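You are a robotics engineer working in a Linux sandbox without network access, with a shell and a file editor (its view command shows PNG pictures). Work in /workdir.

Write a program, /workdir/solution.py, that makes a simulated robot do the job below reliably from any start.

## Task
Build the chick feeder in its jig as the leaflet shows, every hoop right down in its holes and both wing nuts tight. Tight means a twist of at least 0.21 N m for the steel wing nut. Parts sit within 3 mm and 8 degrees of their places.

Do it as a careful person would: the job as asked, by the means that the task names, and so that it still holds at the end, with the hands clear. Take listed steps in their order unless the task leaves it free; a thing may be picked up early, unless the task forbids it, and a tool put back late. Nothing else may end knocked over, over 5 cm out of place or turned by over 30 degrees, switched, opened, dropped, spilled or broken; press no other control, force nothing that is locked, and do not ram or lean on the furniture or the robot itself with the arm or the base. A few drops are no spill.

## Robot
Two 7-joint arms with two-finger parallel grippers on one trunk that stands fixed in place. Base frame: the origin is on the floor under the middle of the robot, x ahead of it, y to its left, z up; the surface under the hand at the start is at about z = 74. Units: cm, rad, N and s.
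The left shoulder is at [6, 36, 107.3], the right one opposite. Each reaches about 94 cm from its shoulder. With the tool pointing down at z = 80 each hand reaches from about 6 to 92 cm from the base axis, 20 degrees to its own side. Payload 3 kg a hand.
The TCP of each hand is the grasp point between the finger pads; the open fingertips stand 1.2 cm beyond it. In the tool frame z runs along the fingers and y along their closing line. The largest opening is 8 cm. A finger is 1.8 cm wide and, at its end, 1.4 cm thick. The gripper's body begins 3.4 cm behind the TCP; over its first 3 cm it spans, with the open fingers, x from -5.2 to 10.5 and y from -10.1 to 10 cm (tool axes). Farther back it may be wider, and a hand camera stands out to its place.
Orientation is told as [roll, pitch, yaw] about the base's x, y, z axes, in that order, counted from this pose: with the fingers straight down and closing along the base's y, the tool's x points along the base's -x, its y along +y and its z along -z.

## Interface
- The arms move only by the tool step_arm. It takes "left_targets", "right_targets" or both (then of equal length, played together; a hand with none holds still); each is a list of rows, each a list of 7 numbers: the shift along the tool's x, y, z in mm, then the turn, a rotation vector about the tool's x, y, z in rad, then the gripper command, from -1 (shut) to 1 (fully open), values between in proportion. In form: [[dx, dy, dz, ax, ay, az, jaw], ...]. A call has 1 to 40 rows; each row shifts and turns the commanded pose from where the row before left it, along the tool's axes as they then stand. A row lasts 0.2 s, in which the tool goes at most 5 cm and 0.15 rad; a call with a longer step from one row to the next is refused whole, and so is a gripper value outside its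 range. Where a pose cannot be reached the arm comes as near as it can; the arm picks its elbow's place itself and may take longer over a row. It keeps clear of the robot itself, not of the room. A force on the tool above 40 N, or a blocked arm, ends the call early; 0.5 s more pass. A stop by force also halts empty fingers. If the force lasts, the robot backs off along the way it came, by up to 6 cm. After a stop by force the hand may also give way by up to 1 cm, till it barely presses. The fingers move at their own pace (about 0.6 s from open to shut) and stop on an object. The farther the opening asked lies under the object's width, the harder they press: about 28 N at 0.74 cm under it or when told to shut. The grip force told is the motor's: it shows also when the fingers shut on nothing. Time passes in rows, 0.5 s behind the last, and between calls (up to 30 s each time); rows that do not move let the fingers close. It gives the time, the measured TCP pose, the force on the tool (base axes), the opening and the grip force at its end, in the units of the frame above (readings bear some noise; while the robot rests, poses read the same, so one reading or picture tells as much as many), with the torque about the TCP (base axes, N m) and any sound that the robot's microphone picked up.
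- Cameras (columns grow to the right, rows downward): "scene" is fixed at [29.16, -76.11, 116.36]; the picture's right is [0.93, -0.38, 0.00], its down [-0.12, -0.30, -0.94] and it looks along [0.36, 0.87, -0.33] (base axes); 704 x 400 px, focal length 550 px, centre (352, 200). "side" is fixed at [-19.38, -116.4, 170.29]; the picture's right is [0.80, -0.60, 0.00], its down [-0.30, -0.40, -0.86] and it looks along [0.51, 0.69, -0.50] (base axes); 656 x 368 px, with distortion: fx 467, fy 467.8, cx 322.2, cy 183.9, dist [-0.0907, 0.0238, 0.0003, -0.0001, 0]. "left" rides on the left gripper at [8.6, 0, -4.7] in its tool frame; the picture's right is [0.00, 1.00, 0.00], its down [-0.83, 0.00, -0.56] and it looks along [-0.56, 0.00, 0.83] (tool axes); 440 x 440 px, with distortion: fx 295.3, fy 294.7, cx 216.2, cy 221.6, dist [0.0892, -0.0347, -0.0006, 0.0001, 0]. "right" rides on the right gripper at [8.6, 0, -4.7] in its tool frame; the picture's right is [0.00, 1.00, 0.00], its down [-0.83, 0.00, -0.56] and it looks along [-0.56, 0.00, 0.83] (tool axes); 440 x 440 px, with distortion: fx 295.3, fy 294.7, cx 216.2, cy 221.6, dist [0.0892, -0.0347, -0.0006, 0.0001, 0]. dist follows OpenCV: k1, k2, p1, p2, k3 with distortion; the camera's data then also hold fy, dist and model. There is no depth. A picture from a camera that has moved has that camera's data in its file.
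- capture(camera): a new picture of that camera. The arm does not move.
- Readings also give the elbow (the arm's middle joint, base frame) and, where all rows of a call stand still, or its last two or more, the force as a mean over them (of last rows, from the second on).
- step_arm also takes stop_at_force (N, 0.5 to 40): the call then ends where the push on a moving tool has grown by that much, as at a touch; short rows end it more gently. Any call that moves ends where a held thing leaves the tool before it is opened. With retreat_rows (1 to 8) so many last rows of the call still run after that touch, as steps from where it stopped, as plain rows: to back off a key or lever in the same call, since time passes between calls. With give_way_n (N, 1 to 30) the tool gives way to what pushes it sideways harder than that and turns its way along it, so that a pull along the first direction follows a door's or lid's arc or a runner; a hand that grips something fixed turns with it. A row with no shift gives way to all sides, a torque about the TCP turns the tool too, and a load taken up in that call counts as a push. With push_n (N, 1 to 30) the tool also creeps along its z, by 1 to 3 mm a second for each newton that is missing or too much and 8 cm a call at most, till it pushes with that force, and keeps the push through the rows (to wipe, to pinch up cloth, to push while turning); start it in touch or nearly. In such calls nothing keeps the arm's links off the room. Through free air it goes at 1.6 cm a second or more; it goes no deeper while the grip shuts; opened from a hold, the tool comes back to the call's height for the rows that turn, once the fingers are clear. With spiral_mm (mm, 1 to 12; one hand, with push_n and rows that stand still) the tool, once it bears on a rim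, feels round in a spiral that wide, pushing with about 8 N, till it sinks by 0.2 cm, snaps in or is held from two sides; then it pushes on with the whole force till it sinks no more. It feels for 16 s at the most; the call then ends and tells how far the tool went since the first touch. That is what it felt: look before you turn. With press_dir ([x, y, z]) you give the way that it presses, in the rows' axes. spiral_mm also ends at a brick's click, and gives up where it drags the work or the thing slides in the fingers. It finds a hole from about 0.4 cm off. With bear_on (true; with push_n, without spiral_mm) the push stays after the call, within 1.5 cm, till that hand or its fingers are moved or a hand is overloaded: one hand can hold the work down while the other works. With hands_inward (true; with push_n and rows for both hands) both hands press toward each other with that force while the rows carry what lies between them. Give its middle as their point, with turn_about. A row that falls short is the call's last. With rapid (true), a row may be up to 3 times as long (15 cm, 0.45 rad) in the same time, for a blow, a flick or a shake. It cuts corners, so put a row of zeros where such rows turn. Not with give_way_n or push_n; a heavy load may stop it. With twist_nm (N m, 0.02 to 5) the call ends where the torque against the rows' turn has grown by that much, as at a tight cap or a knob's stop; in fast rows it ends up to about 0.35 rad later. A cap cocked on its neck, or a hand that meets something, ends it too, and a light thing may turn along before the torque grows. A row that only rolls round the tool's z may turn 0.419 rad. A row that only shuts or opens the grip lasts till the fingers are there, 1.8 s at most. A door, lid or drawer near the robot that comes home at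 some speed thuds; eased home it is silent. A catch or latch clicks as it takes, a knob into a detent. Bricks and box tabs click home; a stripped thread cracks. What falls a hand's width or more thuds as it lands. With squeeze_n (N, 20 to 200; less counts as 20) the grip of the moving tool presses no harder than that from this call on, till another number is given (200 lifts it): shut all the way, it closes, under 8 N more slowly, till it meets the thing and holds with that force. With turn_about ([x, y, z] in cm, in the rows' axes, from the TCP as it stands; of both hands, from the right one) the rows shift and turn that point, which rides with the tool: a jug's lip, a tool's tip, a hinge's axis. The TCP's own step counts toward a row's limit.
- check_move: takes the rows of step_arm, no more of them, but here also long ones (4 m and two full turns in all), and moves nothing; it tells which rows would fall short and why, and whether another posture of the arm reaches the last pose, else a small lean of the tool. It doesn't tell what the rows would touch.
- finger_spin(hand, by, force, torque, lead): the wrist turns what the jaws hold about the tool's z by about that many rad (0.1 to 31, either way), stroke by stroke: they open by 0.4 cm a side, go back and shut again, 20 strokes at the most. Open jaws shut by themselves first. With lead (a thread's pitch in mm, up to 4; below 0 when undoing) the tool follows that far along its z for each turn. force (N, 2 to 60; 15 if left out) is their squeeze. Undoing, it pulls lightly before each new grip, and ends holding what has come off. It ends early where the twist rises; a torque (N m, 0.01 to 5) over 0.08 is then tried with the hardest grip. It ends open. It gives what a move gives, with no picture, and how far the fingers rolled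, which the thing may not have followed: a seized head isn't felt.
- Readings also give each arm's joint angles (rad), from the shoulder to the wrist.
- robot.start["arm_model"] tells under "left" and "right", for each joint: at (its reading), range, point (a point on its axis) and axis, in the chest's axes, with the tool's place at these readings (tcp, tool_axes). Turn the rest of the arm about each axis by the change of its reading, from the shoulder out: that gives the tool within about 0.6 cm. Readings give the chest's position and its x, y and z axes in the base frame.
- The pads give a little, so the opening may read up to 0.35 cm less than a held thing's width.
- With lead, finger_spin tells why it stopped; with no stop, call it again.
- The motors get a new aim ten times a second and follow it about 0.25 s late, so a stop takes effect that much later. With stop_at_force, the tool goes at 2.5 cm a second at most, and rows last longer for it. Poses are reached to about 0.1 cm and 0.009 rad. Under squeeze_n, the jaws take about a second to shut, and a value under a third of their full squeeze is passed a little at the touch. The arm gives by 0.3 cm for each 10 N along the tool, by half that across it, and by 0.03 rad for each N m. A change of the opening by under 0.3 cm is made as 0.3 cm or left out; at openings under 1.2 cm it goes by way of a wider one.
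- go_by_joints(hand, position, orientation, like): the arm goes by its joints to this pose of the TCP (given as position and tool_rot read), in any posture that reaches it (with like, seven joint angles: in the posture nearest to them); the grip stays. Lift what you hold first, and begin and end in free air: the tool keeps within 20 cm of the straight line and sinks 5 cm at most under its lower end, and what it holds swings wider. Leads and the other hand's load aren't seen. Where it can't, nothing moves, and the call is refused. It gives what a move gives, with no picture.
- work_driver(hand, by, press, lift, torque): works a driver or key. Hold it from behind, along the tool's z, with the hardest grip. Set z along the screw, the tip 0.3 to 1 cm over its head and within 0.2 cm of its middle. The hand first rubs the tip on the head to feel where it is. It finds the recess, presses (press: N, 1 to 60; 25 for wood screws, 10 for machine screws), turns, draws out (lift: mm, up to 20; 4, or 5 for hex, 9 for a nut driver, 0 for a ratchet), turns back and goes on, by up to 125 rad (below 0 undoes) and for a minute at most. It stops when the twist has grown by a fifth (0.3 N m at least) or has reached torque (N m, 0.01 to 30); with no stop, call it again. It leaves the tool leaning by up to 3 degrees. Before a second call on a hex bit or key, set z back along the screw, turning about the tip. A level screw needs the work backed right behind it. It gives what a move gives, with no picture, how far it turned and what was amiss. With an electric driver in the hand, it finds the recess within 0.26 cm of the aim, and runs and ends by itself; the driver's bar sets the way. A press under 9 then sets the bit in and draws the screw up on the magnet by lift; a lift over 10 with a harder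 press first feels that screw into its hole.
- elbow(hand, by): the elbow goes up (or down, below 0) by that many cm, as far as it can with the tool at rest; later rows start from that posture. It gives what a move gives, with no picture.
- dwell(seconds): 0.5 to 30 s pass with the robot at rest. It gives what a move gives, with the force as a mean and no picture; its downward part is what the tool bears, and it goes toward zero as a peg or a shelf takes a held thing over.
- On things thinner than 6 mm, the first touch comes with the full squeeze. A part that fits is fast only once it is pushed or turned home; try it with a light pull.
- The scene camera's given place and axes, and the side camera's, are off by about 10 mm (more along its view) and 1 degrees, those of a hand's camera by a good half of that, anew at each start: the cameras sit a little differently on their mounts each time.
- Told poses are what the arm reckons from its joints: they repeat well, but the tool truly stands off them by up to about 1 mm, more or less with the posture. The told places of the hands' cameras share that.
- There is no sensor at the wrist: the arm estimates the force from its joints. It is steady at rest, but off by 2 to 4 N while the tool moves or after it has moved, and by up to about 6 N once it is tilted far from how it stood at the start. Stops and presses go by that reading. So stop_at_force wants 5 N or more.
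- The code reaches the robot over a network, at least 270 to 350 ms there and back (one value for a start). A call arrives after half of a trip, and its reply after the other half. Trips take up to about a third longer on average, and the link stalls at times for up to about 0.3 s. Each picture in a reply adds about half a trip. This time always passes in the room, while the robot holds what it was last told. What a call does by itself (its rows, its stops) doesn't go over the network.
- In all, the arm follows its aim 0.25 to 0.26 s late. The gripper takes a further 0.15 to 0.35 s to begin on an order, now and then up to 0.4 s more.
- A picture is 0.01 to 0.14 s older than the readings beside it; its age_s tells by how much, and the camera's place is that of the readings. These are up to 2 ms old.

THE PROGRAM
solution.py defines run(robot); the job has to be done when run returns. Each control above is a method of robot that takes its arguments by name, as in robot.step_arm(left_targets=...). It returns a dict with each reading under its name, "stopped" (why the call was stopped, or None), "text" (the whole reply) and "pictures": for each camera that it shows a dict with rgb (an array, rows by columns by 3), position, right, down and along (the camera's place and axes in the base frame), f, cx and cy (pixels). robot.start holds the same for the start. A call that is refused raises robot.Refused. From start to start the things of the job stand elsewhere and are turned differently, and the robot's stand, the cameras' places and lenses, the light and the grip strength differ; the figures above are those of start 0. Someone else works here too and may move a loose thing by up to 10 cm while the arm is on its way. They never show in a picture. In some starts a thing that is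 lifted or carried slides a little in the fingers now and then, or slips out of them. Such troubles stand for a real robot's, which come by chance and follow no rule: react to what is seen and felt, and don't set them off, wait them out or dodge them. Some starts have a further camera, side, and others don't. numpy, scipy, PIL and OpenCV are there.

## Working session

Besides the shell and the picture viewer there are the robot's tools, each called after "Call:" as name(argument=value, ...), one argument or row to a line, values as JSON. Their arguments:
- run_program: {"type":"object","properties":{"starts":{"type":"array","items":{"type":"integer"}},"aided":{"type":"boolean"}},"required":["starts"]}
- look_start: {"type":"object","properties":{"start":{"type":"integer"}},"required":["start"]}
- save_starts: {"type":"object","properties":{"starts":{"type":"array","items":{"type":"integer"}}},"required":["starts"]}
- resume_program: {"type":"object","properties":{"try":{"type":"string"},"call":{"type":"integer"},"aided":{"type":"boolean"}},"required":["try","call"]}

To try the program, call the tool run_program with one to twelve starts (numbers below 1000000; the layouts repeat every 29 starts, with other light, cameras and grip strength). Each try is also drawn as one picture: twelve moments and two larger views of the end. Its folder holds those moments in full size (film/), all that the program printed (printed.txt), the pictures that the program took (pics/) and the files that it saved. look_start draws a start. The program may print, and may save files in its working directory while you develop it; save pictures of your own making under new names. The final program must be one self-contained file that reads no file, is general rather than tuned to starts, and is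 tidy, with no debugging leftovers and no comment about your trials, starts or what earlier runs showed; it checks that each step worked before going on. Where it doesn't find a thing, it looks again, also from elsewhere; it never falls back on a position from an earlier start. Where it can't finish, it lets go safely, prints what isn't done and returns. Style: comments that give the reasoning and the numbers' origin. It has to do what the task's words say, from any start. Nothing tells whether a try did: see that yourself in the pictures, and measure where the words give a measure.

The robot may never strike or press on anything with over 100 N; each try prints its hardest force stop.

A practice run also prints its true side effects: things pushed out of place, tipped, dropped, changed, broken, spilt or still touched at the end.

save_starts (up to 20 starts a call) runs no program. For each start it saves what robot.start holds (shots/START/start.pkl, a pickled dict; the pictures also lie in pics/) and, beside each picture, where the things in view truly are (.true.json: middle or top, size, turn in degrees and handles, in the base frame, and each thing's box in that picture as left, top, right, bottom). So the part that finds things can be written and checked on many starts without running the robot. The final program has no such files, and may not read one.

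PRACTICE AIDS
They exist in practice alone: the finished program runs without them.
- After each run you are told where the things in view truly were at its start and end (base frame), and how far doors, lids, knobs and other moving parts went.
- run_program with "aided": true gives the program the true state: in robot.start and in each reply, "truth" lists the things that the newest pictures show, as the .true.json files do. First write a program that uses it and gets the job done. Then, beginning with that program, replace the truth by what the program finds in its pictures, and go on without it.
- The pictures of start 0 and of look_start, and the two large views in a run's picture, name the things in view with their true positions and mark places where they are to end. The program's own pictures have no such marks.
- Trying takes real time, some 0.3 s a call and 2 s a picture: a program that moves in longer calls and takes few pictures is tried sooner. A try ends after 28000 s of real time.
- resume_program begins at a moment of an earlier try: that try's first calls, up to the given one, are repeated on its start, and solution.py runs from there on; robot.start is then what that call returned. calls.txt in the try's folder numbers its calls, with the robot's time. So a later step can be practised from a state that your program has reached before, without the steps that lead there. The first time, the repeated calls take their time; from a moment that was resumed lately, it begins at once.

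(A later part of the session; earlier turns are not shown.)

```bash
cd /workdir && wc -l src/*.py && cat dev/build.sh && cat src/10_base.py src/20_view.py
```

```text
  115 src/10_base.py
  116 src/20_view.py
  144 src/25_edges.py
  144 src/30_hand.py
  133 src/35_parts.py
  118 src/40_trough.py
  127 src/50_bench.py
  220 src/55_search.py
  417 src/60_handle.py
  256 src/70_nuts.py
   71 src/90_run.py
 1861 total
#!/bin/bash
cd /workdir; if [ -n "$1" ]; then cat src/*.py dev/harness.py dev/st.py dev/$1.py > solution.py; else cat src/*.py | grep -v '^ *\(note\|mark\)(' > solution.py; fi
cat src/*.py > dev/sol.py; python3 -m py_compile solution.py
"""Builds the chick feeder in its jig, in the leaflet's order: two partitions,
eight hoops, two fork brackets, two wing nuts, the spinner bar.

Everything is found with the hand cameras, which are first calibrated on the
trough's hole pattern.  Lengths are in cm and angles in degrees unless noted.
The parts' sizes were measured in rectified close-ups; the hand's come from the
robot's description and from pictures of it.
"""
import functools
import itertools
from dataclasses import dataclass

import cv2
import numpy as np
from scipy.ndimage import map_coordinates
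from scipy.optimize import least_squares, minimize
from scipy.spatial import cKDTree
from scipy.spatial.transform import Rotation

X, Y, Z = np.eye(3)
TOOL_DOWN = np.diag([-1.0, 1.0, -1.0])   # the tool's axes at roll = pitch = yaw = 0
CAMERA_AT = np.array([8.6, 0.0, -4.7])   # the hand camera, in the tool frame
CAMERA_ALONG = np.array([-0.5635, 0.0, 0.8261])
SHOULDER = {"left": np.array([6.0, 36.0, 107.3]), "right": np.array([6.0, -36.0, 107.3])}
BENCH = 74.0                             # as told; the trough's measured height refines it
FINGERTIP = 1.2                          # beyond the TCP


class Trouble(Exception):
    """A step did not work and cannot be mended."""


class Mishap(Exception):
    """Something went wrong with a thing in a way that another try may mend."""

    def __init__(self, thing, what):
        super().__init__(f"the {thing.name} {what}")
        self.thing = thing


# ------------------------------------------------------------------ geometry

def turn(axis, degrees):
    return Rotation.from_rotvec(np.radians(degrees) * np.asarray(axis, float)).as_matrix()


def down(yaw=0.0, pitch=0.0, roll=0.0):
    """Tool axes for fingers down.  A positive pitch lifts the camera's side."""
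    return turn(Z, yaw) @ turn(Y, pitch) @ turn(X, roll) @ TOOL_DOWN


def heading(degrees):
    return turn(Z, degrees) @ X


def bearing(v):
    return float(np.degrees(np.arctan2(v[1], v[0])))


def wrap(degrees, period=360.0):
    return (degrees + period / 2) % period - period / 2


def norm(v):
    return np.linalg.norm(v, axis=-1)


def at_height(p, z):
    return np.array([p[0], p[1], z], float)


def want(value, enough, weight=1.0):
    """A cost that is nothing where a margin is enough and rises ever faster below."""
    return weight * max(enough - value, 0) ** 2


def angle_between(a, b):
    return np.degrees(Rotation.from_matrix(a.T @ b).magnitude())


class Pose:
    """A rigid frame: origin p and axes R (as columns)."""

    def __init__(self, p, R=np.eye(3)):
        self.p, self.R = np.array(p, float), np.array(R, float)

    def __call__(self, points):
        return np.asarray(points, float) @ self.R.T + self.p

    def __matmul__(self, other):
        return Pose(self(other.p), self.R @ other.R)

    def inv(self):
        return Pose(-self.R.T @ self.p, self.R.T)

    def shifted(self, d):
        return Pose(self.p + d, self.R)

    def turned(self, axis, degrees, about):
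        R = turn(axis, degrees)
        return Pose(about + R @ (self.p - about), R @ self.R)

    def nudged(self, v):
        """Shifted by v[:3] and turned by the rotation vector v[3:] (rad), in its own axes."""
        return self @ Pose(v[:3], Rotation.from_rotvec(v[3:6]).as_matrix())

    @property
    def yaw(self):
        return bearing(self.R[:, 0])


def flat(p, yaw):
    return Pose(p, turn(Z, yaw))


# ------------------------------------------------------------------ pictures

class View:
    """One picture of a hand camera, with that camera's calibrated place."""

    def __init__(self, picture, mount, opening, hues):
        self.rgb = np.asarray(picture["rgb"])
        self.opening, self.hues = opening, hues
        u, _, vt = np.linalg.svd(np.column_stack([picture[k] for k in ("right", "down", "along")]))
        self.told = Pose(picture["position"], u @ vt)
        self.K = np.array([[picture["f"], 0, picture["cx"]],
                           [0, picture.get("fy", picture["f"]), picture["cy"]], [0, 0, 1.0]])
        self.dist = np.array(picture.get("dist", np.zeros(5)), float)
        self.cam = self.told.nudged(mount)
        # Logarithms make contrasts the same in light and shade; the 12 keeps
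        # the grain of the darkest parts down.
        self.logs = np.log(self.rgb.astype(np.float32) + 12)
        self.bright = self.logs.mean(2)

    def gradients(self):
        """The change per pixel, across and down, of brightness and of two hues, as shares of the brightness."""
        red, green, blue = cv2.split(self.rgb.astype(np.float32))
        light = (red + green + blue) / 3
        level = cv2.GaussianBlur(light, (0, 0), 2.0) + 12
        # Shadows and grain change the brightness alone, so the hues count more.
        hues = [(one - other) / (cv2.GaussianBlur(light, (0, 0), 0.7) + 12) for one, other in ((red, blue), (red, green))]
        hues = cv2.GaussianBlur(np.dstack(hues), (0, 0), 0.9)
        light = cv2.GaussianBlur(light, (0, 0), 0.6)
        return [np.dstack([cv2.Sobel(light, -1, i, j) / level, cv2.Sobel(hues, -1, i, j) * np.float32([1.5, 0.7])]) / 8
                for i, j in ((1, 0), (0, 1))]

    def hue(self):
        """Log red over blue and log red over green."""
        logs = np.log(cv2.GaussianBlur(self.rgb.astype(np.float32), (0, 0), 0.8) + 12)
        return logs[..., :1] - logs[..., [2, 1]]

    def material(self, name):
        """From -1 to 1: how much each pixel looks like a material.  Warmth is 0 for steel and 1 for the bench."""
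        steel, bench = self.hues
        warmth = (self.hue[..., 0] - steel[0]) / (bench[0] - steel[0])
        red = (self.hue[..., 1] - bench[1] - 0.25) / 0.1
        likeness = {"steel": (0.55 - warmth) / 0.2, "paper": (0.65 - warmth) / 0.15, "red": red,
                    "pine": np.minimum((warmth - 1.33) / 0.2, -red)}[name]
        return np.clip(likeness, -1, 1).astype(np.float32)

    def project(self, points):
        q = (np.asarray(points, float) - self.cam.p) @ self.cam.R
        depth = np.maximum(q[..., 2], 1e-3)
        x, y = np.clip(q[..., 0] / depth, -1.3, 1.3), np.clip(q[..., 1] / depth, -1.3, 1.3)
        r2, (k1, k2, p1, p2, k3) = x * x + y * y, self.dist
        gain = 1 + r2 * (k1 + r2 * (k2 + r2 * k3))
        u = x * gain + 2 * p1 * x * y + p2 * (r2 + 2 * x * x)
        v = y * gain + p1 * (r2 + 2 * y * y) + 2 * p2 * x * y
        return np.stack([self.K[0, 0] * u + self.K[0, 2], self.K[1, 1] * v + self.K[1, 2]], -1)

    def on_level(self, pixels, z):
        """Where the pixels' rays meet the height z."""
        pixels = np.asarray(pixels, float)
        xy = cv2.undistortPoints(pixels.reshape(-1, 1, 2), self.K, self.dist).reshape(-1, 2)
        rays = np.c_[xy, np.ones(len(xy))] @ self.cam.R.T
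        points = self.cam.p + rays * ((z - self.cam.p[2]) / np.minimum(rays[:, 2], -1e-3))[:, None]
        return points.reshape(pixels.shape[:-1] + (3,))

    def shows(self, pixels, border=4, fingers=True):
        """True for pixels in the picture and not behind the hand's own fingers."""
        u, v = pixels[..., 0], pixels[..., 1]
        rows, columns = self.bright.shape
        inside = (u > border) & (u < columns - border) & (v > border) & (v < rows - border)
        # The fingers fill the rows from 305 down.  Their inner edges lie 26 px
        # from the middle column per cm of half opening; 14 px covers the mount's error.
        between = np.abs(u - self.K[0, 2]) < 13 * self.opening - 14
        return inside & ((v < 305) | between | (not fingers))

    def sample(self, image, points):
        uv = self.project(points).astype(np.float32)
        return cv2.remap(image, uv[..., 0], uv[..., 1], cv2.INTER_LINEAR, borderMode=cv2.BORDER_REPLICATE)


def patch(pose, half_x, half_y, step):
    """A grid of points in a pose's xy plane, indexed [x, y]."""
    nx, ny = int(round(half_x / step)), int(round(half_y / step))
    x, y = np.meshgrid(np.arange(-nx, nx + 1) * step, np.arange(-ny, ny + 1) * step, indexing="ij")
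    return pose(np.stack([x, y, 0 * x], -1))


def dark_dots(view, z, diameter):
    """Places at the height z of round spots that are darker than all around them."""
    distance = norm(view.on_level(view.K[:2, 2], z) - view.cam.p)
    sigma = float(np.clip(0.33 * diameter * view.K[0, 0] / distance, 1.0, 4.0))
    g = cv2.GaussianBlur(view.bright, (0, 0), sigma)
    xx, yy, xy = (cv2.Sobel(g, cv2.CV_32F, i, j, ksize=3) / 4 for i, j in ((2, 0), (0, 2), (1, 1)))
    # The Hessian's smaller eigenvalue is large for a dot and near zero for a line.
    strength = ((xx + yy) / 2 - np.hypot((xx - yy) / 2, xy)) * sigma ** 2
    peaks = (strength == cv2.dilate(strength, np.ones((5, 5)))) & (strength > 0.02)
    pixels = np.argwhere(peaks)[np.argsort(-strength[peaks])][:, ::-1].astype(float)
    pixels = pixels[view.shows(pixels)][:150]
    return view.on_level(pixels, z) if len(pixels) else np.zeros((0, 3))


def dot_centre(view, guess, diameter):
    """The centroid of a dark round spot near a place, or None if there is none."""
    place = np.array(guess, float)
    for _ in range(4):
        grid = patch(Pose(place), 1.1 * diameter, 1.1 * diameter, diameter / 16)
        radius = norm(grid - place) / diameter
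        level = np.exp(view.sample(view.bright, grid))
        around, core = np.median(level[(radius > 0.85) & (radius < 1.05)]), np.percentile(level[radius < 0.6], 10)
        if core > 0.8 * around:
            return None
        # Clipped, so that light that falls into part of a hole does not pull the centroid.
        weight = np.clip((0.87 * around - level) / (0.87 * around - max(core, 0.55 * around)), 0, 1) * (radius < 0.92)
        place = (grid * weight[..., None]).sum((0, 1)) / weight.sum()
    return place if norm(place - guess) < 0.7 * diameter else None
```

```bash
cd /workdir && cat src/25_edges.py src/30_hand.py
```

```text
# ------------------------------------------------- fitting outlines to pictures

class Outline:
    """A part's edges as rows of: point, direction, the normals of the two faces that meet, radius.

    A radius marks the axis of a wire or pin, which shows as a pair of edges.
    """

    def __init__(self, *parts):
        self.rows = np.vstack([part.rows if isinstance(part, Outline) else part for part in parts])
        self.points, self.radius = self.rows[:, :3], self.rows[:, 12]

    def placed(self, pose):
        turned = (self.rows[:, :12].reshape(-1, 4, 3) @ pose.R.T).reshape(-1, 12)
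        turned[:, :3] += pose.p
        return Outline(np.c_[turned, self.radius])

    def where(self, keep):
        return Outline(self.rows[keep])


def edge(a, b, faces=((0, 0, 0), (0, 0, 0)), radius=0.0, spacing=0.25):
    a, b = np.array(a, float), np.array(b, float)
    n = max(1, int(round(norm(b - a) / spacing)))
    points = a + (b - a) * (np.arange(n)[:, None] + 0.5) / n
    return Outline(np.c_[points, np.tile(np.r_[(b - a) / norm(b - a), faces[0], faces[1], radius], (n, 1))])


def prism(corners, through, spacing=0.25, ribs=True):
    """The outline of a flat polygon drawn out along a vector."""
    corners, through = np.array(corners, float), np.array(through, float)
    ahead, cap = np.roll(corners, -1, axis=0), through / norm(through)
    sides = np.cross(ahead - corners, cap) * np.sign(np.cross(corners, ahead).sum(0) @ cap)
    sides /= norm(sides)[:, None]
    edges = []
    for i, (a, b) in enumerate(zip(corners, ahead)):
        edges += [edge(a, b, (sides[i], -cap), 0, spacing), edge(a + through, b + through, (sides[i], cap), 0, spacing)]
        if ribs:
            edges.append(edge(a, a + through, (sides[i - 1], sides[i]), 0, spacing))
    return Outline(*edges)


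def cuboid(low, high, spacing=0.25):
    (x0, y0, z0), (x1, y1, z1) = low, high
    return prism([[x0, y0, z0], [x1, y0, z0], [x1, y1, z0], [x0, y1, z0]], (z1 - z0) * Z, spacing)


def hidden(points, eye, boxes):
    """True for points that lie behind one of some boxes (pose, low corner, high corner)."""
    covered = np.zeros(len(points), bool)
    for pose, low, high in boxes:
        start, end = pose.inv()(eye), pose.inv()(points)
        way = np.where(np.abs(end - start) < 1e-9, 1e-9, end - start)
        t0, t1 = (np.add(low, 0.02) - start) / way, (np.subtract(high, 0.02) - start) / way
        enter, leave = np.minimum(t0, t1).max(1), np.maximum(t0, t1).min(1)
        covered |= (enter < leave) & (enter < 1 - 0.05 / norm(way)) & (enter > 0)
    return covered


def edge_profiles(view, outline, reach, boxes=(), anywhere=False):
    """Edge strength across a placed outline's visible points, in half pixels up to a reach.

    Returns the points' indices, their pixels, the normals there, the offsets and the strengths.
    """
    points, along, to_eye = outline.points, outline.rows[:, 3:6], view.cam.p - outline.points
    facing = np.maximum((outline.rows[:, 6:9] * to_eye).sum(1), (outline.rows[:, 9:12] * to_eye).sum(1))
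    pixels = view.project(points)
    tangent = view.project(points + 0.02 * along) - pixels
    scale = view.K[0, 0] / np.maximum(-to_eye @ view.cam.R[:, 2], 1)
    # An edge that runs toward the camera is only a spot in the picture.
    good = (facing >= 0) & (norm(tangent) > 0.004 * scale) & view.shows(pixels, fingers=not anywhere)
    surface = points + to_eye * (outline.radius / norm(to_eye))[:, None] * 1.5
    good[good] = ~hidden(surface[good], view.cam.p, boxes)
    index = np.flatnonzero(good)
    offsets = np.arange(-2 * reach, 2 * reach + 1) / 2
    if not len(index):
        return index, pixels[index], pixels[index], offsets, np.zeros((0, len(offsets)))
    pixels, tangent = pixels[index], tangent[index] / norm(tangent[index])[:, None]
    normal = tangent[:, ::-1] * [1, -1]
    across = np.cross(along[index], to_eye[index])
    across *= (outline.radius[index] / norm(across))[:, None]
    width = np.abs(((view.project(points[index] + across) - pixels) * normal).sum(1))

    def strength(shift):
        uv = (pixels[:, None] + (offsets + shift[:, None])[..., None] * normal[:, None]).astype(np.float32)
        gx, gy = (cv2.remap(g, uv[..., 0], uv[..., 1], cv2.INTER_LINEAR) for g in view.gradients)
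        return np.maximum(norm(gx * normal[:, None, :1] + gy * normal[:, None, 1:])
                          - 0.7 * norm(gx * tangent[:, None, :1] + gy * tangent[:, None, 1:]), 0)

    strengths = np.sqrt(strength(-width) * strength(width)) if width.any() else strength(width)
    return index, pixels, normal, offsets, strengths


def match_edges(view, outline, reach, boxes=(), anywhere=False):
    """For a placed outline's points: indices, the nearest clear edge's pixel, normal, and weight."""
    index, pixels, normal, offsets, strengths = edge_profiles(view, outline, reach, boxes, anywhere)
    left, middle, right = strengths[:, :-2], strengths[:, 1:-1], strengths[:, 2:]
    # Saturated, so that a highlight does not outweigh the true edge beside it.
    merit = np.tanh(middle / 0.12) * np.exp(-(offsets[1:-1] / reach) ** 2) * ((middle >= left) & (middle > right))
    rows, best = np.arange(len(index)), merit.argmax(1)
    a, b, c = left[rows, best], middle[rows, best], right[rows, best]
    shift = offsets[1:-1][best] + 0.25 * (a - c) / np.minimum(a - 2 * b + c, -1e-9)
    weight = np.where((merit[rows, best] > 0) & (b > 0.015), np.tanh(b / 0.06), 0)
    return index, pixels + np.clip(shift, -reach, reach)[:, None] * normal, normal, weight


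def support(views, outline, boxes=(), reach=1):
    """The share of a placed outline's visible points that lie within some pixels of an edge, and their number."""
    hits = np.concatenate([np.tanh(edge_profiles(view, outline, reach, boxes)[4].max(1) / (0.04 + 0.02 * reach))
                           for view in views])
    return (float(hits.mean()) if len(hits) else 0.0), len(hits)


def fit_outline(views, outline, place, spread, reaches=(6, 4, 2, 2), boxes=lambda pose: ()):
    """Lays an outline on the pictures' edges.

    place(v) is the pose for the free values v, which start at zero; spread tells how
    far each may well be off.  Returns the pose and the support that it finds.
    """
    v = np.zeros(len(spread))
    for reach in reaches:
        pose = place(v)
        matches = [match_edges(view, outline.placed(pose), reach, boxes(pose)) for view in views]

        def errors(v):
            points = place(v)(outline.points)
            return np.concatenate([((view.project(points[index]) - pixels) * normal).sum(1) * np.sqrt(weight)
                                   for view, (index, pixels, normal, weight) in zip(views, matches)])

        for _ in range(4):
            error = errors(v)
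            slopes = np.column_stack([(errors(v + 1e-3 * step) - error) / 1e-3 for step in np.diag(spread)])
            trust = 1 / (1 + (error / (0.25 * reach)) ** 2)
            v = v - spread * np.linalg.solve((slopes.T * trust) @ slopes + np.eye(len(v)),
                                             (slopes.T * trust) @ error + v / spread)
    pose = place(v)
    return pose, support(views, outline.placed(pose), boxes(pose))[0]


def sliding(pose):
    """For fit_outline: a thing that stands on a level and may lie shifted and turned."""
    return lambda v: flat(pose.p + [v[0], v[1], 0], v[2]) @ Pose([0, 0, 0], pose.R)

# ------------------------------------------------------------------ the arms

class Hand:
    """One arm.  Rows continue from the commanded pose, so that is tracked as `aim`."""

    def __init__(self, robot, side):
        self.robot, self.side = robot, side
        self.sign = 1 if side == "left" else -1
        self.mount = np.zeros(6)         # the camera's true place in its told frame
        self.trough = None               # as this arm reckons; the arms differ by up to 1 mm
        self.hues = None                 # of steel and of the bench, in this camera's colour cast
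        self.read(robot.start)
        self.aim, self.jaw = self.pose, 8.0
        self.held, self.hold = None, None   # a thing, and its pose in the tool frame

    def read(self, reply):
        self.reply = reply
        rotation = Rotation.from_euler("xyz", reply[self.side + "_tool_rot"]).as_matrix()
        self.pose = Pose(reply[self.side + "_position"], rotation @ TOOL_DOWN)
        self.joints = np.array(reply[self.side + "_joint angles"])
        self.force = np.array(reply[self.side + "_ft_force"])
        self.moment = np.array(reply[self.side + "_moment"])
        self.opening = reply[self.side + "_opening"]

    def rows(self, path, start):
        rows = []
        for pose in path:
            step = start.inv() @ pose
            rows.append([*map(float, step.p * 10), *map(float, Rotation.from_matrix(step.R).as_rotvec()),
                         float(np.clip(self.jaw / 4 - 1, -1, 1))])
            start = pose
        return rows

    def follow(self, path, **options):
        """Plays a list of poses, one a row.  Returns why it was stopped, or None."""
        for first in range(0, len(path), 40):
            part, start = path[first:first + 40], self.aim
            self.read(self.robot.step_arm(**{self.side + "_targets": self.rows(part, start)}, **options))
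            self.aim = part[-1]
            if self.held and self.jaw == 0 and (self.opening < 0.04 or "left the tool" in (self.reply["stopped"] or "")):
                thing, self.held, self.aim = self.held, None, self.pose
                thing.pose = self.pose @ self.hold
                raise Mishap(thing, "slipped out of the jaws")
            if self.reply["stopped"]:
                self.aim = self.pose
                return self.reply["stopped"]
            if norm(self.pose.p - self.aim.p) > 1.0:
                self.aim = self.pose
                return "out of reach"
            if not options and norm(start.p - self.aim.p) > 0.15:
                # The commanded pose creeps, and each move scatters by 0.3 mm: so trust each reading in part.
                off = self.aim.inv() @ self.pose
                self.aim = self.aim.nudged(0.4 * np.r_[off.p, Rotation.from_matrix(off.R).as_rotvec()])
        return None

    def line(self, goal, step=4.0, start=None, twist=8.0):
        """Poses along the straight way to a goal; a row may go 5 cm and 8.6 degrees."""
        start = start or self.aim
        spin = Rotation.from_matrix(start.R.T @ goal.R).as_rotvec()
        n = max(1, int(np.ceil(max(norm(goal.p - start.p) / step, np.degrees(norm(spin)) / twist) - 1e-6)))
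        return [Pose(start.p + (goal.p - start.p) * i / n, start.R @ Rotation.from_rotvec(spin * i / n).as_matrix())
                for i in range(1, n + 1)]

    def move(self, goal, step=4.0, **options):
        return self.follow(self.line(goal, step), **options)

    def swing(self, goal, start=None):
        """Like line(), but turning about the vertical the way that the wrist's range allows."""
        start = start or self.aim
        (yaw0, lean0), (yaw1, lean1) = self.split(start), self.split(goal)
        tilt = Rotation.from_matrix(lean0.T @ lean1).as_rotvec()
        n = max(1, int(np.ceil(max(norm(goal.p - start.p) / 4, (abs(yaw1 - yaw0) + np.degrees(norm(tilt))) / 8))))
        return [Pose(start.p + (goal.p - start.p) * t,
                     turn(Z, yaw0 + (yaw1 - yaw0) * t) @ lean0 @ Rotation.from_rotvec(tilt * t).as_matrix())
                for t in np.arange(1, n + 1) / n]

    def split(self, pose):
        """A tool's yaw, unwrapped about the middle of the wrist's range, and the lean that is left."""
        yaw = bearing(pose.R[:, 1]) - 90
        middle = self.middle_yaw(pose.p)
        return middle + wrap(yaw - middle), turn(Z, -yaw) @ pose.R

    def middle_yaw(self, p):
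        # The last joint's range is centred 45 degrees off the arm's own bearing.
        return bearing(p - SHOULDER[self.side]) - 45 * self.sign

    def slack(self, pose):
        """How far the arm stays short of its full stretch or fold, and the wrist of its stops (a cm for 5 degrees)."""
        # From the arm's model: the wrist lies 21 cm behind the TCP and 8.8 cm off the tool's axis, 21.3 to
        # 71.9 cm from the shoulder; the upper arm spans 32.7 cm, the forearm 39.3 cm with its axis 12 degrees
        # lower; and the hand can point 33 degrees above that axis.
        shoulder = SHOULDER[self.side]
        inward = pose.inv()(shoulder) * [1, 1, 0]
        wrist = pose(8.8 * inward / norm(inward) - 21 * Z) - shoulder
        span, out = norm(wrist), heading(bearing(pose.p - shoulder))
        bend = np.arccos(np.clip((span ** 2 + 39.3 ** 2 - 32.7 ** 2) / (2 * 39.3 * span), -1, 1))
        raised = np.degrees(np.arctan2(pose.R[:, 2] @ out, -pose.R[2, 2]) - np.arctan2(wrist @ out, -wrist[2]) + bend) + 12
        return min(71.9 - span, span - 21.3, (33 - raised) / 5, (160 - abs(self.split(pose)[0] - self.middle_yaw(pose.p))) / 5)

    @property
    def twisted(self):
        """With the wrist near the shoulder's axis, the first and third joints wind up against each other."""
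        return abs(self.joints[2]) > 1.0

    def untwist(self):
        """Back to the posture with the elbow straight up; for free air only."""
        like = [float(np.radians(bearing(self.pose.p - SHOULDER[self.side]))), -0.3, 0.0, 2.5, 0.0, 1.0, 0.0]
        try:
            self.read(self.robot.go_by_joints(hand=self.side, position=self.reply[self.side + "_position"],
                                              orientation=self.reply[self.side + "_tool_rot"], like=like))
        except self.robot.Refused as refusal:
            print(f"the {self.side} arm keeps its posture: {refusal}")
        self.aim = self.pose

    def press(self, goal, force, step=0.1):
        """Goes slowly to a goal and stops at a touch.  At 0.5 cm/s the arm's lag adds some 6 N."""
        return self.follow(self.line(goal, step), stop_at_force=force)

    def grip(self, opening):
        self.jaw = opening
        return self.follow([self.aim])

    def settle(self, goal, back=Z):
        """Arrives within about 0.5 mm.  The arm ignores steps under 1 mm, so it comes in by 2.5 mm steps."""
        for _ in range(3):
            stopped = self.follow(self.line(goal.shifted(0.5 * back), 1.0) + [goal.shifted(0.25 * back), goal])
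            if stopped or (norm(self.pose.p - goal.p) < 0.08 and angle_between(self.pose.R, goal.R) < 0.4):
                break
        return stopped

    def solids(self):
        return [(self.pose, low, high) for low, high, _ in zip(*hand_boxes(self.opening))]

    def look(self):
        picture = self.robot.capture(camera=self.side)["pictures"][self.side]
        return View(picture, self.mount, self.opening, self.hues)


def viewpoint(target, distance, yaw=0.0, pitch=0.0):
    """The tool pose from which the hand camera looks at a target."""
    R = down(yaw, pitch)
    return Pose(target - R @ (CAMERA_ALONG * distance + CAMERA_AT), R)
```

```bash
cd /workdir && cat src/35_parts.py src/40_trough.py src/50_bench.py
```

```text
# ----------------------------------------------------------------- the parts

def box_corners(low, high):
    pick = np.array(list(itertools.product((False, True), repeat=3)))
    return np.where(pick, high[:, None], low[:, None])


class Part:
    """A shape: its outline for the cameras, and boxes (low, high) and their surface points for planning."""

    def __init__(self, outline, boxes, opaque=True):
        self.outline, self.opaque = outline, opaque
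        self.boxes = np.array(boxes, float)
        clouds = []
        for low, high in self.boxes:
            axes = [np.linspace(a, b, int(np.ceil((b - a) / 0.7)) + 1) for a, b in zip(low, high)]
            grid = np.stack(np.meshgrid(*axes), -1).reshape(-1, 3)
            clouds.append(grid[((grid == low) | (grid == high)).any(1)])
        self.cloud = np.vstack(clouds)

    def solids(self, pose):
        return [(pose, low, high) for low, high in self.boxes] if self.opaque else []


def solid(*boxes):
    return Part(Outline(*(cuboid(low, high) for low, high in boxes)), boxes)


def ring(centre, radius, faces, pieces=12):
    corners = [centre + radius * heading(360 * i / pieces) for i in range(pieces + 1)]
    return Outline(*(edge(a, b, faces((a + b) / 2 - centre)) for a, b in zip(corners, corners[1:])))


# Partition: origin in the middle of its top edge, x along that edge.
PARTITION_HEIGHT = 4.8
PARTITION = solid(([-2.7, -0.08, -PARTITION_HEIGHT], [2.7, 0.08, 0]))
# Its block: origin on the bench, x across the two slots.
BLOCK = solid(([-4, -3.5, 0], [4, 3.5, 2]))
BLOCK_PLACES = [flat([x, 0, 5.6], 90) for x in (-2, 2)]

# Hoop: origin on the wire's axis in the middle of its flat top, x toward a leg.
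HOOP_LEG, HOOP_DROP = 3.45, 5.6
HOOP_BENDS = [[-HOOP_LEG, 0, -HOOP_DROP], [-HOOP_LEG, 0, -1.98], [-1.33, 0, 0],
              [1.33, 0, 0], [HOOP_LEG, 0, -1.98], [HOOP_LEG, 0, -HOOP_DROP]]
HOOP_WIRE = Outline(*(edge(a, b, radius=0.15) for a, b in zip(HOOP_BENDS, HOOP_BENDS[1:])))
HOOP_TIPS = Outline(*(edge([3.59 * k, -0.06, -HOOP_DROP], [3.59 * k, 0.06, -HOOP_DROP], (k * X, k * X), spacing=0.02)
                      for k in (-1, 1)))
HOOP = Part(Outline(HOOP_WIRE, HOOP_TIPS), [(p - 0.13, p + 0.13) for p in HOOP_WIRE.points[::3]], opaque=False)
# Their rack: origin on the bench, x along the row.
RACK = solid(([-13, -4.75, 0], [13, 4.75, 1.8]))
RACK_PLACES = [flat([(i - 3.5) * 3.2, 0, 6.2], 90) for i in range(8)]

# Bracket: origin under its hole, x away from the upright.
UPRIGHT, SLOT_BOTTOM, BRACKET_HEIGHT = -4.17, 10.9, 12.4
FORK = [[2, 0.2], [2, 11], [1.15, BRACKET_HEIGHT], [0.5, BRACKET_HEIGHT], [0.28, 11.9], [0.28, SLOT_BOTTOM]]
BRACKET = Part(Outline(prism([[UPRIGHT - 0.1, k * y, z] for k in (1, -1) for y, z in FORK[::k]], 0.2 * X, ribs=False),
                       cuboid([UPRIGHT - 0.1, -2, 0], [1.83, 2, 0.2]), ring(0.2 * Z, 0.35, lambda out: (Z, Z))),
               [([UPRIGHT - 0.1, -2, 0], [1.83, 2, 0.2]), ([UPRIGHT - 0.1, -2, 0], [UPRIGHT + 0.1, 2, SLOT_BOTTOM]),
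                ([UPRIGHT - 0.1, -1.5, SLOT_BOTTOM], [UPRIGHT + 0.1, -0.4, BRACKET_HEIGHT]),
                ([UPRIGHT - 0.1, 0.4, SLOT_BOTTOM], [UPRIGHT + 0.1, 1.5, BRACKET_HEIGHT])])

# Bar: origin in its middle, x along it.
BAR_HALF, PIN_RADIUS = 0.85, 0.2
BAR = Part(Outline(cuboid([-12, -BAR_HALF, -BAR_HALF], [12, BAR_HALF, BAR_HALF], 0.3),
                   *(edge([12.1 * k, 0, 0], [13.3 * k, 0, 0], radius=PIN_RADIUS) for k in (-1, 1))),
           [([-12, -BAR_HALF, -BAR_HALF], [12, BAR_HALF, BAR_HALF]), ([-13.4, -0.1, -0.1], [13.4, 0.1, 0.1])])

# Wing nut: origin in the middle of its base, x along the wings.
NUT_RADIUS, NUT_BODY, NUT_HEIGHT, WING_REACH, WING_LEVEL = 0.7, 0.97, 2.0, 1.54, 1.3
WING = np.array([[0.68, 0, 0.33], [1.2, 0, 0.55], [WING_REACH, 0, WING_LEVEL], [1.47, 0, 1.8], [1.3, 0, 1.98],
                 [0.84, 0, 1.92], [0.55, 0, NUT_BODY]])
WINGS = [prism(WING * [k, 1, 1] - 0.13 * Y, 0.26 * Y, 0.15, ribs=False) for k in (-1, 1)]
NUT_RIMS = Outline(ring(0 * Z, NUT_RADIUS, lambda out: (out, -Z), 20), ring(NUT_BODY * Z, NUT_RADIUS, lambda out: (out, Z), 20))
NUT = Part(Outline(*(wing.where(np.abs(wing.points[:, 0]) + wing.points[:, 2].clip(NUT_BODY) > NUT_RADIUS + NUT_BODY) for wing in WINGS),
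                   NUT_RIMS, ring(0 * Z, 0.31, lambda out: (-Z, -Z)), ring(NUT_BODY * Z, 0.31, lambda out: (Z, Z)),
                   edge(0.05 * Z, 0.9 * Z, radius=NUT_RADIUS, spacing=0.12)),
           [([-0.62, -0.3, 0], [0.62, 0.3, NUT_BODY]), ([-0.3, -0.62, 0], [0.3, 0.62, NUT_BODY]),
            ([0.8, -0.13, 0.65], [1.4, 0.13, 1.9]), ([-1.4, -0.13, 0.65], [-0.8, 0.13, 1.9])])
NUT_PIECES = [NUT_RIMS.points] + [wing.points for wing in WINGS]
NUT_SPOT = solid(([-1.7, -1.7, 0], [1.7, 1.7, NUT_HEIGHT]))   # a nut that has not been seen closely yet

# Leaflet: an A3 sheet that leans back; origin in the middle of its lower edge, x along it, z up the sheet.
LEAFLET_LEAN = 27.0
LEAFLET = Part(Outline(edge([-21, 0, 0], [21, 0, 0], spacing=0.6),
                       *(edge([x, 0, 0], [x, 0, 20], spacing=0.6) for x in (-21, 21))),
               [([-21, 0, 0], [21, 0.2, 29.7])])

# Trough in its jig: origin in the middle at the rim's height, x along it to the robot's left.
RIM = 5.35                               # above the bench
FLOOR, END_PLATE, STUD_TOP = -3.68, -3.85, -2.15
GUIDE, STUD = 5.6, 16.55
HOLE_PITCH, HOLE_SPAN, HOLE_DIAMETER = 2.8, 6.9, 0.45
HOLES = np.array([[(i - 3.5) * HOLE_PITCH, side * HOLE_SPAN / 2, 0] for i in range(8) for side in (-1, 1)])
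TROUGH_HALF = Outline(edge([-11.8, 4.137, 0], [11.8, 4.137, 0], (Z, Y), spacing=0.5),
                      edge([-11.8, 2.785, 0], [11.8, 2.785, 0], (Z, -Y), spacing=0.5),
                      edge([12.01, -2.5, 0], [12.01, 2.5, 0], (Z, -X)), edge([12.18, -3.9, 0], [12.18, 3.9, 0], (Z, X)),
                      edge([18.98, -4.7, END_PLATE], [18.98, 4.7, END_PLATE], (Z, Z)),
                      *(edge([13, y, END_PLATE], [18.7, y, END_PLATE], (Z, Z)) for y in (-4.99, 4.99)),
                      edge([STUD, 0, -3.5], [STUD, 0, -2.3], radius=0.3, spacing=0.1),
                      *(ring(hole, 0.24, lambda out: (Z, Z), 8) for hole in HOLES[::2]))
TROUGH_BOXES = [([-12.1, 2.85, FLOOR], [12.1, 4.1, 0]), ([12.04, -4.1, FLOOR], [12.17, 4.1, 0]),
                ([-20.6, 5.1, -RIM], [20.6, 6.6, -3.15]), ([19.1, -6.6, -RIM], [20.6, 6.6, -3.15]),
                ([0, -6.6, -RIM], [20.6, 6.6, -4.0])]
TROUGH = Part(Outline(TROUGH_HALF, TROUGH_HALF.placed(flat([0, 0, 0], 180))),
              TROUGH_BOXES + [([-x1, -y1, z0], [-x0, -y0, z1]) for (x0, y0, z0), (x1, y1, z1) in TROUGH_BOXES])


PARTS = {"partition": PARTITION, "block": BLOCK, "hoop": HOOP, "rack": RACK, "bracket": BRACKET,
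         "nut": NUT, "bar": BAR, "leaflet": LEAFLET}
STOCK = {"block": ("partition", BLOCK_PLACES), "rack": ("hoop", RACK_PLACES)}


def hand_boxes(opening):
    """The hand in its tool frame: boxes, and the room that each should keep around it."""
    half = opening / 2
    boxes = [([-0.9, half, -0.6], [0.9, half + 1.4, FINGERTIP], 0.12),
             ([-1.1, half + 0.1, -3.4], [1.1, half + 2.5, -0.6], 0.15)]
    boxes += [([x0, -y1, z0], [x1, -y0, z1], room) for (x0, y0, z0), (x1, y1, z1), room in boxes]
    boxes += [([-2.2, -10.2, -6], [2.2, 10.2, -3.4], 0.5), ([-3.0, -10.2, -11], [3.0, 10.2, -6], 0.5),   # body
              ([-5.2, -2.2, -8.7], [-2.8, 2.2, -4.4], 0.4),                                              # box on its back
              ([8.2, -1.5, -7], [10.3, 1.5, -3.7], 0.4), ([2, -1.5, -10], [11.3, 1.5, -5.2], 0.4),       # camera, stalk
              ([-4.5, -8, -17], [8, 8, -11], 0.6), ([-8, -8, -28], [8, 8, -17], 1.0)]                    # wrist
    return [np.array(column, float) for column in zip(*boxes)]


def box_gaps(points, low, high):
    """For each box, its distance from the nearest of some points; negative if one is inside."""
    if not len(points):
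        return np.full(len(low), np.inf)
    out = np.maximum(low[:, None] - points, points - high[:, None])
    return (norm(np.maximum(out, 0)) + np.minimum(out.max(2), 0)).min(1)

# ------------------------------------------------ calibrating on the trough

# The dark side of the two shut pads, in the tool frame.
SHUT_PADS = Outline(*(edge([0.9, y, -0.35], [0.9, y, 0.85], spacing=0.1) for y in (-0.821, 0.821)),
                    *(edge([0.9, -0.65, z], [0.9, 0.65, z], spacing=0.1) for z in (1.022, -0.488)))


def see_holes(view, trough):
    """Pairs (index, pixel) of the rim's holes that show near where a trough pose puts them."""
    found = []
    for i, place in enumerate(trough(HOLES)):
        if view.shows(view.project(place), 8):
            centre = dot_centre(view, place, HOLE_DIAMETER)
            if centre is not None:
                found.append((i, view.project(centre)))
    return found


def search_trough(view, rim_z):
    """Looks for the hole pattern anywhere in a picture; returns a rough pose and the holes seen."""
    dots = dark_dots(view, rim_z, HOLE_DIAMETER)
    if len(dots) < 13:
        return None, []
    tree, design, best = cKDTree(dots), np.c_[HOLES[:, :2], np.ones(16)], (13, None, None, None)
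    # Any two dots may be the end holes of a row.  The camera is not calibrated yet,
    # so the scale may be 10 % off, and an affine map takes up the skew.
    for a, b in np.argwhere(np.abs(norm(dots[:, None] - dots[None]) / (7 * HOLE_PITCH) - 1) < 0.1):
        along = (dots[b] - dots[a]) / (7 * HOLE_PITCH)
        places = dots[a] + (HOLES - HOLES[0])[:, :2] @ [along, np.cross(Z, along)]
        for reach in (0.7, 0.35, 0.25):
            gap, index = tree.query(places)
            near = gap < reach
            if near.sum() < 11:
                break
            affine = np.linalg.lstsq(design[near], dots[index[near]], rcond=None)[0]
            places = design @ affine
        else:
            score = np.sum(1 - gap[near])
            if score > best[0] and np.sum(near[:2]) and np.sum(near[-2:]):
                best = (score, affine, near, index)
    _, affine, near, index = best
    if affine is None:
        return None, []
    order = np.arange(16) if affine[0, 1] > 0 else np.arange(16)[::-1]
    seen = [(order[i], dot_centre(view, dots[index[i]], HOLE_DIAMETER)) for i in np.flatnonzero(near)]
    return flat(affine[2], bearing(affine[0]) % 180), [(i, view.project(c)) for i, c in seen if c is not None]


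def fit_mount(sightings, trough, pads=None):
    """Fits the trough's pose and the camera's mount to holes seen from several sides.

    pads: a picture, the pads' edge points in it and what match_edges found for them.
    """
    def errors(v):
        holes = flat(v[:3], v[3])(HOLES)
        out = [v[4:7] / 3, v[7:] / 0.06]   # a weak pull toward the told mount
        for view, seen in sightings:
            view.cam = view.told.nudged(v[4:])
            out.append((view.project(holes[[i for i, _ in seen]]) - [uv for _, uv in seen]).ravel())
        if pads:
            view, points, (index, pixels, normal, weight) = pads
            out.append(2 * weight * ((view.project(points[index]) - pixels) * normal).sum(1))
        return np.concatenate(out)

    fit = least_squares(errors, np.r_[trough.p, trough.yaw, np.zeros(6)], loss="soft_l1", f_scale=0.4, x_scale="jac")
    return flat(fit.x[:3], fit.x[3]), fit.x[4:], np.median(np.abs(errors(fit.x)[6:]))


def find_trough(hand):
    """A rough pose, from pictures taken ever farther from the middle of the bench."""
    for x, y in ((62, -7), (62, 8), (62, -22), (50, -7), (70, -7), (55, 22), (55, -36)):
        hand.follow(hand.swing(viewpoint(np.array([x, y, BENCH + RIM]), 33, 0, 15)))
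        trough, _ = search_trough(hand.look(), BENCH + RIM)
        if trough is not None:
            return trough
    raise Trouble("the trough was not found")


def calibrate(hand, trough):
    """Finds the hand camera's true mount, which may be 1.5 cm and a degree off the told one."""
    hand.jaw = 0.0
    shots = []
    # Turns tell where the camera sits, shifts how it is turned: along, distance, yaw, pitch.
    for along, distance, yaw, pitch in ((0, 24, -70, 10), (0, 21, 0, 15), (9, 22, 0, 12), (-9, 22, 0, 12),
                                        (0, 28, 25, 0), (0, 24, 80, 15), (0, 25, 140, 20)):
        hand.follow(hand.swing(viewpoint(trough([along, 0, 0]), distance, -hand.sign * yaw, pitch)))
        shots.append((hand.look(), hand.pose))
    found = [(view, *search_trough(view, trough.p[2])) for view, _ in shots]
    found = [(view, pose, seen) for view, pose, seen in found if seen]
    if len(found) < 3:
        raise Trouble("the trough's holes do not show well enough to calibrate on")
    trough, mount, _ = fit_mount([(view, seen) for view, _, seen in found], found[0][1])
    for reach in (7, 3):
        for view, _ in shots:
            view.cam = view.told.nudged(mount)
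        sightings = [(view, see_holes(view, trough)) for view, _ in shots]
        sightings = [(view, seen) for view, seen in sightings if seen]
        # The shut pads tie the camera to the true fingers, whatever the joints tell.
        view, tool = next((view, tool) for view, tool in shots[1:] if view in dict(sightings))
        pads = SHUT_PADS.placed(tool)
        trough, mount, error = fit_mount(sightings, trough, (view, pads.points, match_edges(view, pads, reach, anywhere=True)))
    if error > 0.5:
        raise Trouble("the camera's calibration does not fit")
    hand.trough, hand.mount = trough, mount
    # The colour cast differs between cameras: take the hues of the trough's floor and of the bench around the jig.
    around = patch(Pose([0, 0, -RIM]), 24, 16, 0.5)
    areas = patch(Pose([0, 0, FLOOR]), 11, 2, 0.5), around[np.abs(around[..., 1]) > 8][None]
    hand.hues = [np.median(np.vstack([view.sample(view.hue, trough(area))[view.shows(view.project(trough(area)))]
                                      for view, _ in shots]), axis=0) for area in areas]


def locate_trough(views, trough, blockers=()):
    """The trough's pose in close pictures, or None.  It has 2 mm of play in its jig."""
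    place = lambda v: flat(trough.p + v[:3], trough.yaw + v[3])
    pose, share = fit_outline(views, TROUGH.outline, place, np.array([0.2, 0.2, 0.03, 0.5]), (5, 3, 2, 1.5),
                              lambda pose: TROUGH.solids(pose) + list(blockers))
    return pose if share > 0.5 else None


# ------------------------------------------- the bench, and moving about over it

class Thing:
    def __init__(self, name, part, pose):
        self.name, self.part, self.pose = name, part, pose
        self.holder = None               # the rack or block that it stands in
        self.seat = None                 # its pose on the trough, once it is built in

    @property
    def middle(self):
        return self.pose(self.part.cloud.mean(0))

    @property
    def top(self):
        return self.pose(self.part.cloud)[:, 2].max()


class Bench:
    """What stands where, and the two hands that work among it."""

    def __init__(self, robot):
        self.robot = robot
        self.left, self.right = self.hands = Hand(robot, "left"), Hand(robot, "right")
        self.things, self.height = [], BENCH

    def add(self, name, part, pose):
        self.things.append(Thing(name, part, pose))
        return self.things[-1]

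    def other(self, hand):
        return self.left if hand is self.right else self.right

    def standing(self, without=()):
        return [t for t in self.things if t.pose is not None and t not in without
                and all(t is not hand.held for hand in self.hands)]

    def cloud(self, without=()):
        return np.vstack([np.zeros((0, 3))] + [t.pose(t.part.cloud) for t in self.standing(without)])

    def blockers(self, without=()):
        """Boxes that hide what lies behind them."""
        return [box for t in self.standing(without) for box in t.part.solids(t.pose)]

    def room(self, poses, opening, cloud, load=None):
        """The least room, beyond what it needs, around the hand and its load (part, hold) at some poses."""
        low, high, needed = hand_boxes(opening)
        corners, least = box_corners(low, high), 3.0
        for pose in poses:
            points = pose.inv()(cloud)
            near = (np.abs(points - [2, 0, -13]) < [14, 14, 18]).all(1)
            # The fingers work close to things on purpose, so a millimetre counts for more there;
            # and the bench's height is known so well that it only has to be cleared.
            least = min(least, ((box_gaps(points[near], low, high) - needed) * np.where(needed < 0.2, 4, 1)).min(),
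                        1 + (pose(corners)[..., 2].min(1) - self.height - needed).min() * 8)
            if load:
                part, hold = load
                bounds = part.cloud.min(0)[None], part.cloud.max(0)[None]
                # A load may slide down by 2 cm in the jaws, so it wants three times the room.
                least = min(least, (box_gaps((pose @ hold).inv()(cloud), *bounds)[0] - 0.3) / 3)
        return least

    def travel(self, hand, goal, polite=True, within=0.0):
        """Takes a hand to a goal, or within some cm.  If the arm gets stuck, it rises, takes its usual posture and tries again."""
        if polite:
            self.make_way(hand, goal)
            if hand.twisted and not hand.held:
                self.park(hand)
        stopped = hand.follow(self.route(hand, goal))
        if stopped and norm(hand.pose.p - goal.p) >= within:
            note(f"STUCK {hand.side} {stopped[:30]} at {hand.pose.p} for {goal.p} {hand.joints} {hand.reply['text'][-300:]}")
            hand.move(Pose(at_height(hand.aim.p, max(hand.aim.p[2], self.height + 28)), hand.aim.R))
            hand.untwist()
            stopped = hand.follow(self.route(hand, goal))
        if stopped and norm(hand.pose.p - goal.p) >= within:
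            raise Trouble(f"the {hand.side} arm is stuck: {stopped}")

    def route(self, hand, goal):
        """Poses on a free way to a goal: up, across and down, no higher than it has to."""
        cloud, load = self.cloud(), hand.held and (hand.held.part, hand.hold)
        opening = max(hand.jaw, hand.opening)
        # Where the ends themselves are cramped, the way up and down need not be roomier than they are.
        wanted = min(1.0, self.room([hand.aim, goal], opening, cloud, load) - 0.05)
        best = (-np.inf, None)
        for back, rise in itertools.product((0, 6, 14), (0, 3, 7, 12, 18)):
            level = max(hand.aim.p[2], goal.p[2]) + rise
            ends = [Pose(at_height(end.p, level) - back * X * (end.p[0] > 62), end.R) for end in (hand.aim, goal)]
            if back == rise == 0 and self.room(hand.swing(goal), opening, cloud, load) > 2:
                ends = [hand.aim, goal]
            legs = hand.line(ends[0]), hand.swing(ends[1], ends[0]), hand.line(goal, start=ends[1])
            path = sum(legs, [])
            halves = [hand.line(b, 2.0, a) for a, b in zip([hand.aim] + path, path)]
            merit = min(self.room(sum(halves, []), opening, cloud, load) - wanted, 0,
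                        min(map(hand.slack, path)) - min(1.0, hand.slack(goal), hand.slack(hand.aim)) + 0.3)
            if norm(ends[1].p - ends[0].p) > 8:      # a long way across is taken fast, and less exactly
                merit -= 0.1 * want(self.room(legs[1], opening, cloud, load), 1)
            if merit > best[0]:
                best = (merit, legs)
            if merit >= 0:
                break
        if best[0] < -0.5 - max(wanted, 0):
            raise Trouble(f"there is no free way for the {hand.side} hand")
        # The arm lags a quarter of a second: a row's rest at each corner keeps it from cutting across.
        path, start = [], hand.aim
        for leg in best[1]:
            if norm(leg[-1].p - start.p) + angle_between(leg[-1].R, start.R) > 1e-3:
                path += path[-1:] + leg
            start = leg[-1]
        return path or [goal]

    def parking(self, hand):
        return Pose([40, 42 * hand.sign, self.height + 30], down())

    def park(self, hand):
        if norm(hand.aim.p - self.parking(hand).p) > 1:
            self.travel(hand, self.parking(hand), polite=False)
        if hand.twisted and not hand.held:
            hand.untwist()

    def make_way(self, hand, goal):
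        """Sends the other hand off if it is near this one's way."""
        other = self.other(hand)
        way = np.linspace(hand.aim.p, goal.p, 12)
        beyond = (way[:, 1].max() - other.aim.p[1]) if hand is self.right else (other.aim.p[1] - way[:, 1].min())
        if not other.held and (beyond > -8 or norm((way - other.aim.p)[:, :2]).min() < 24):
            self.park(other)
```

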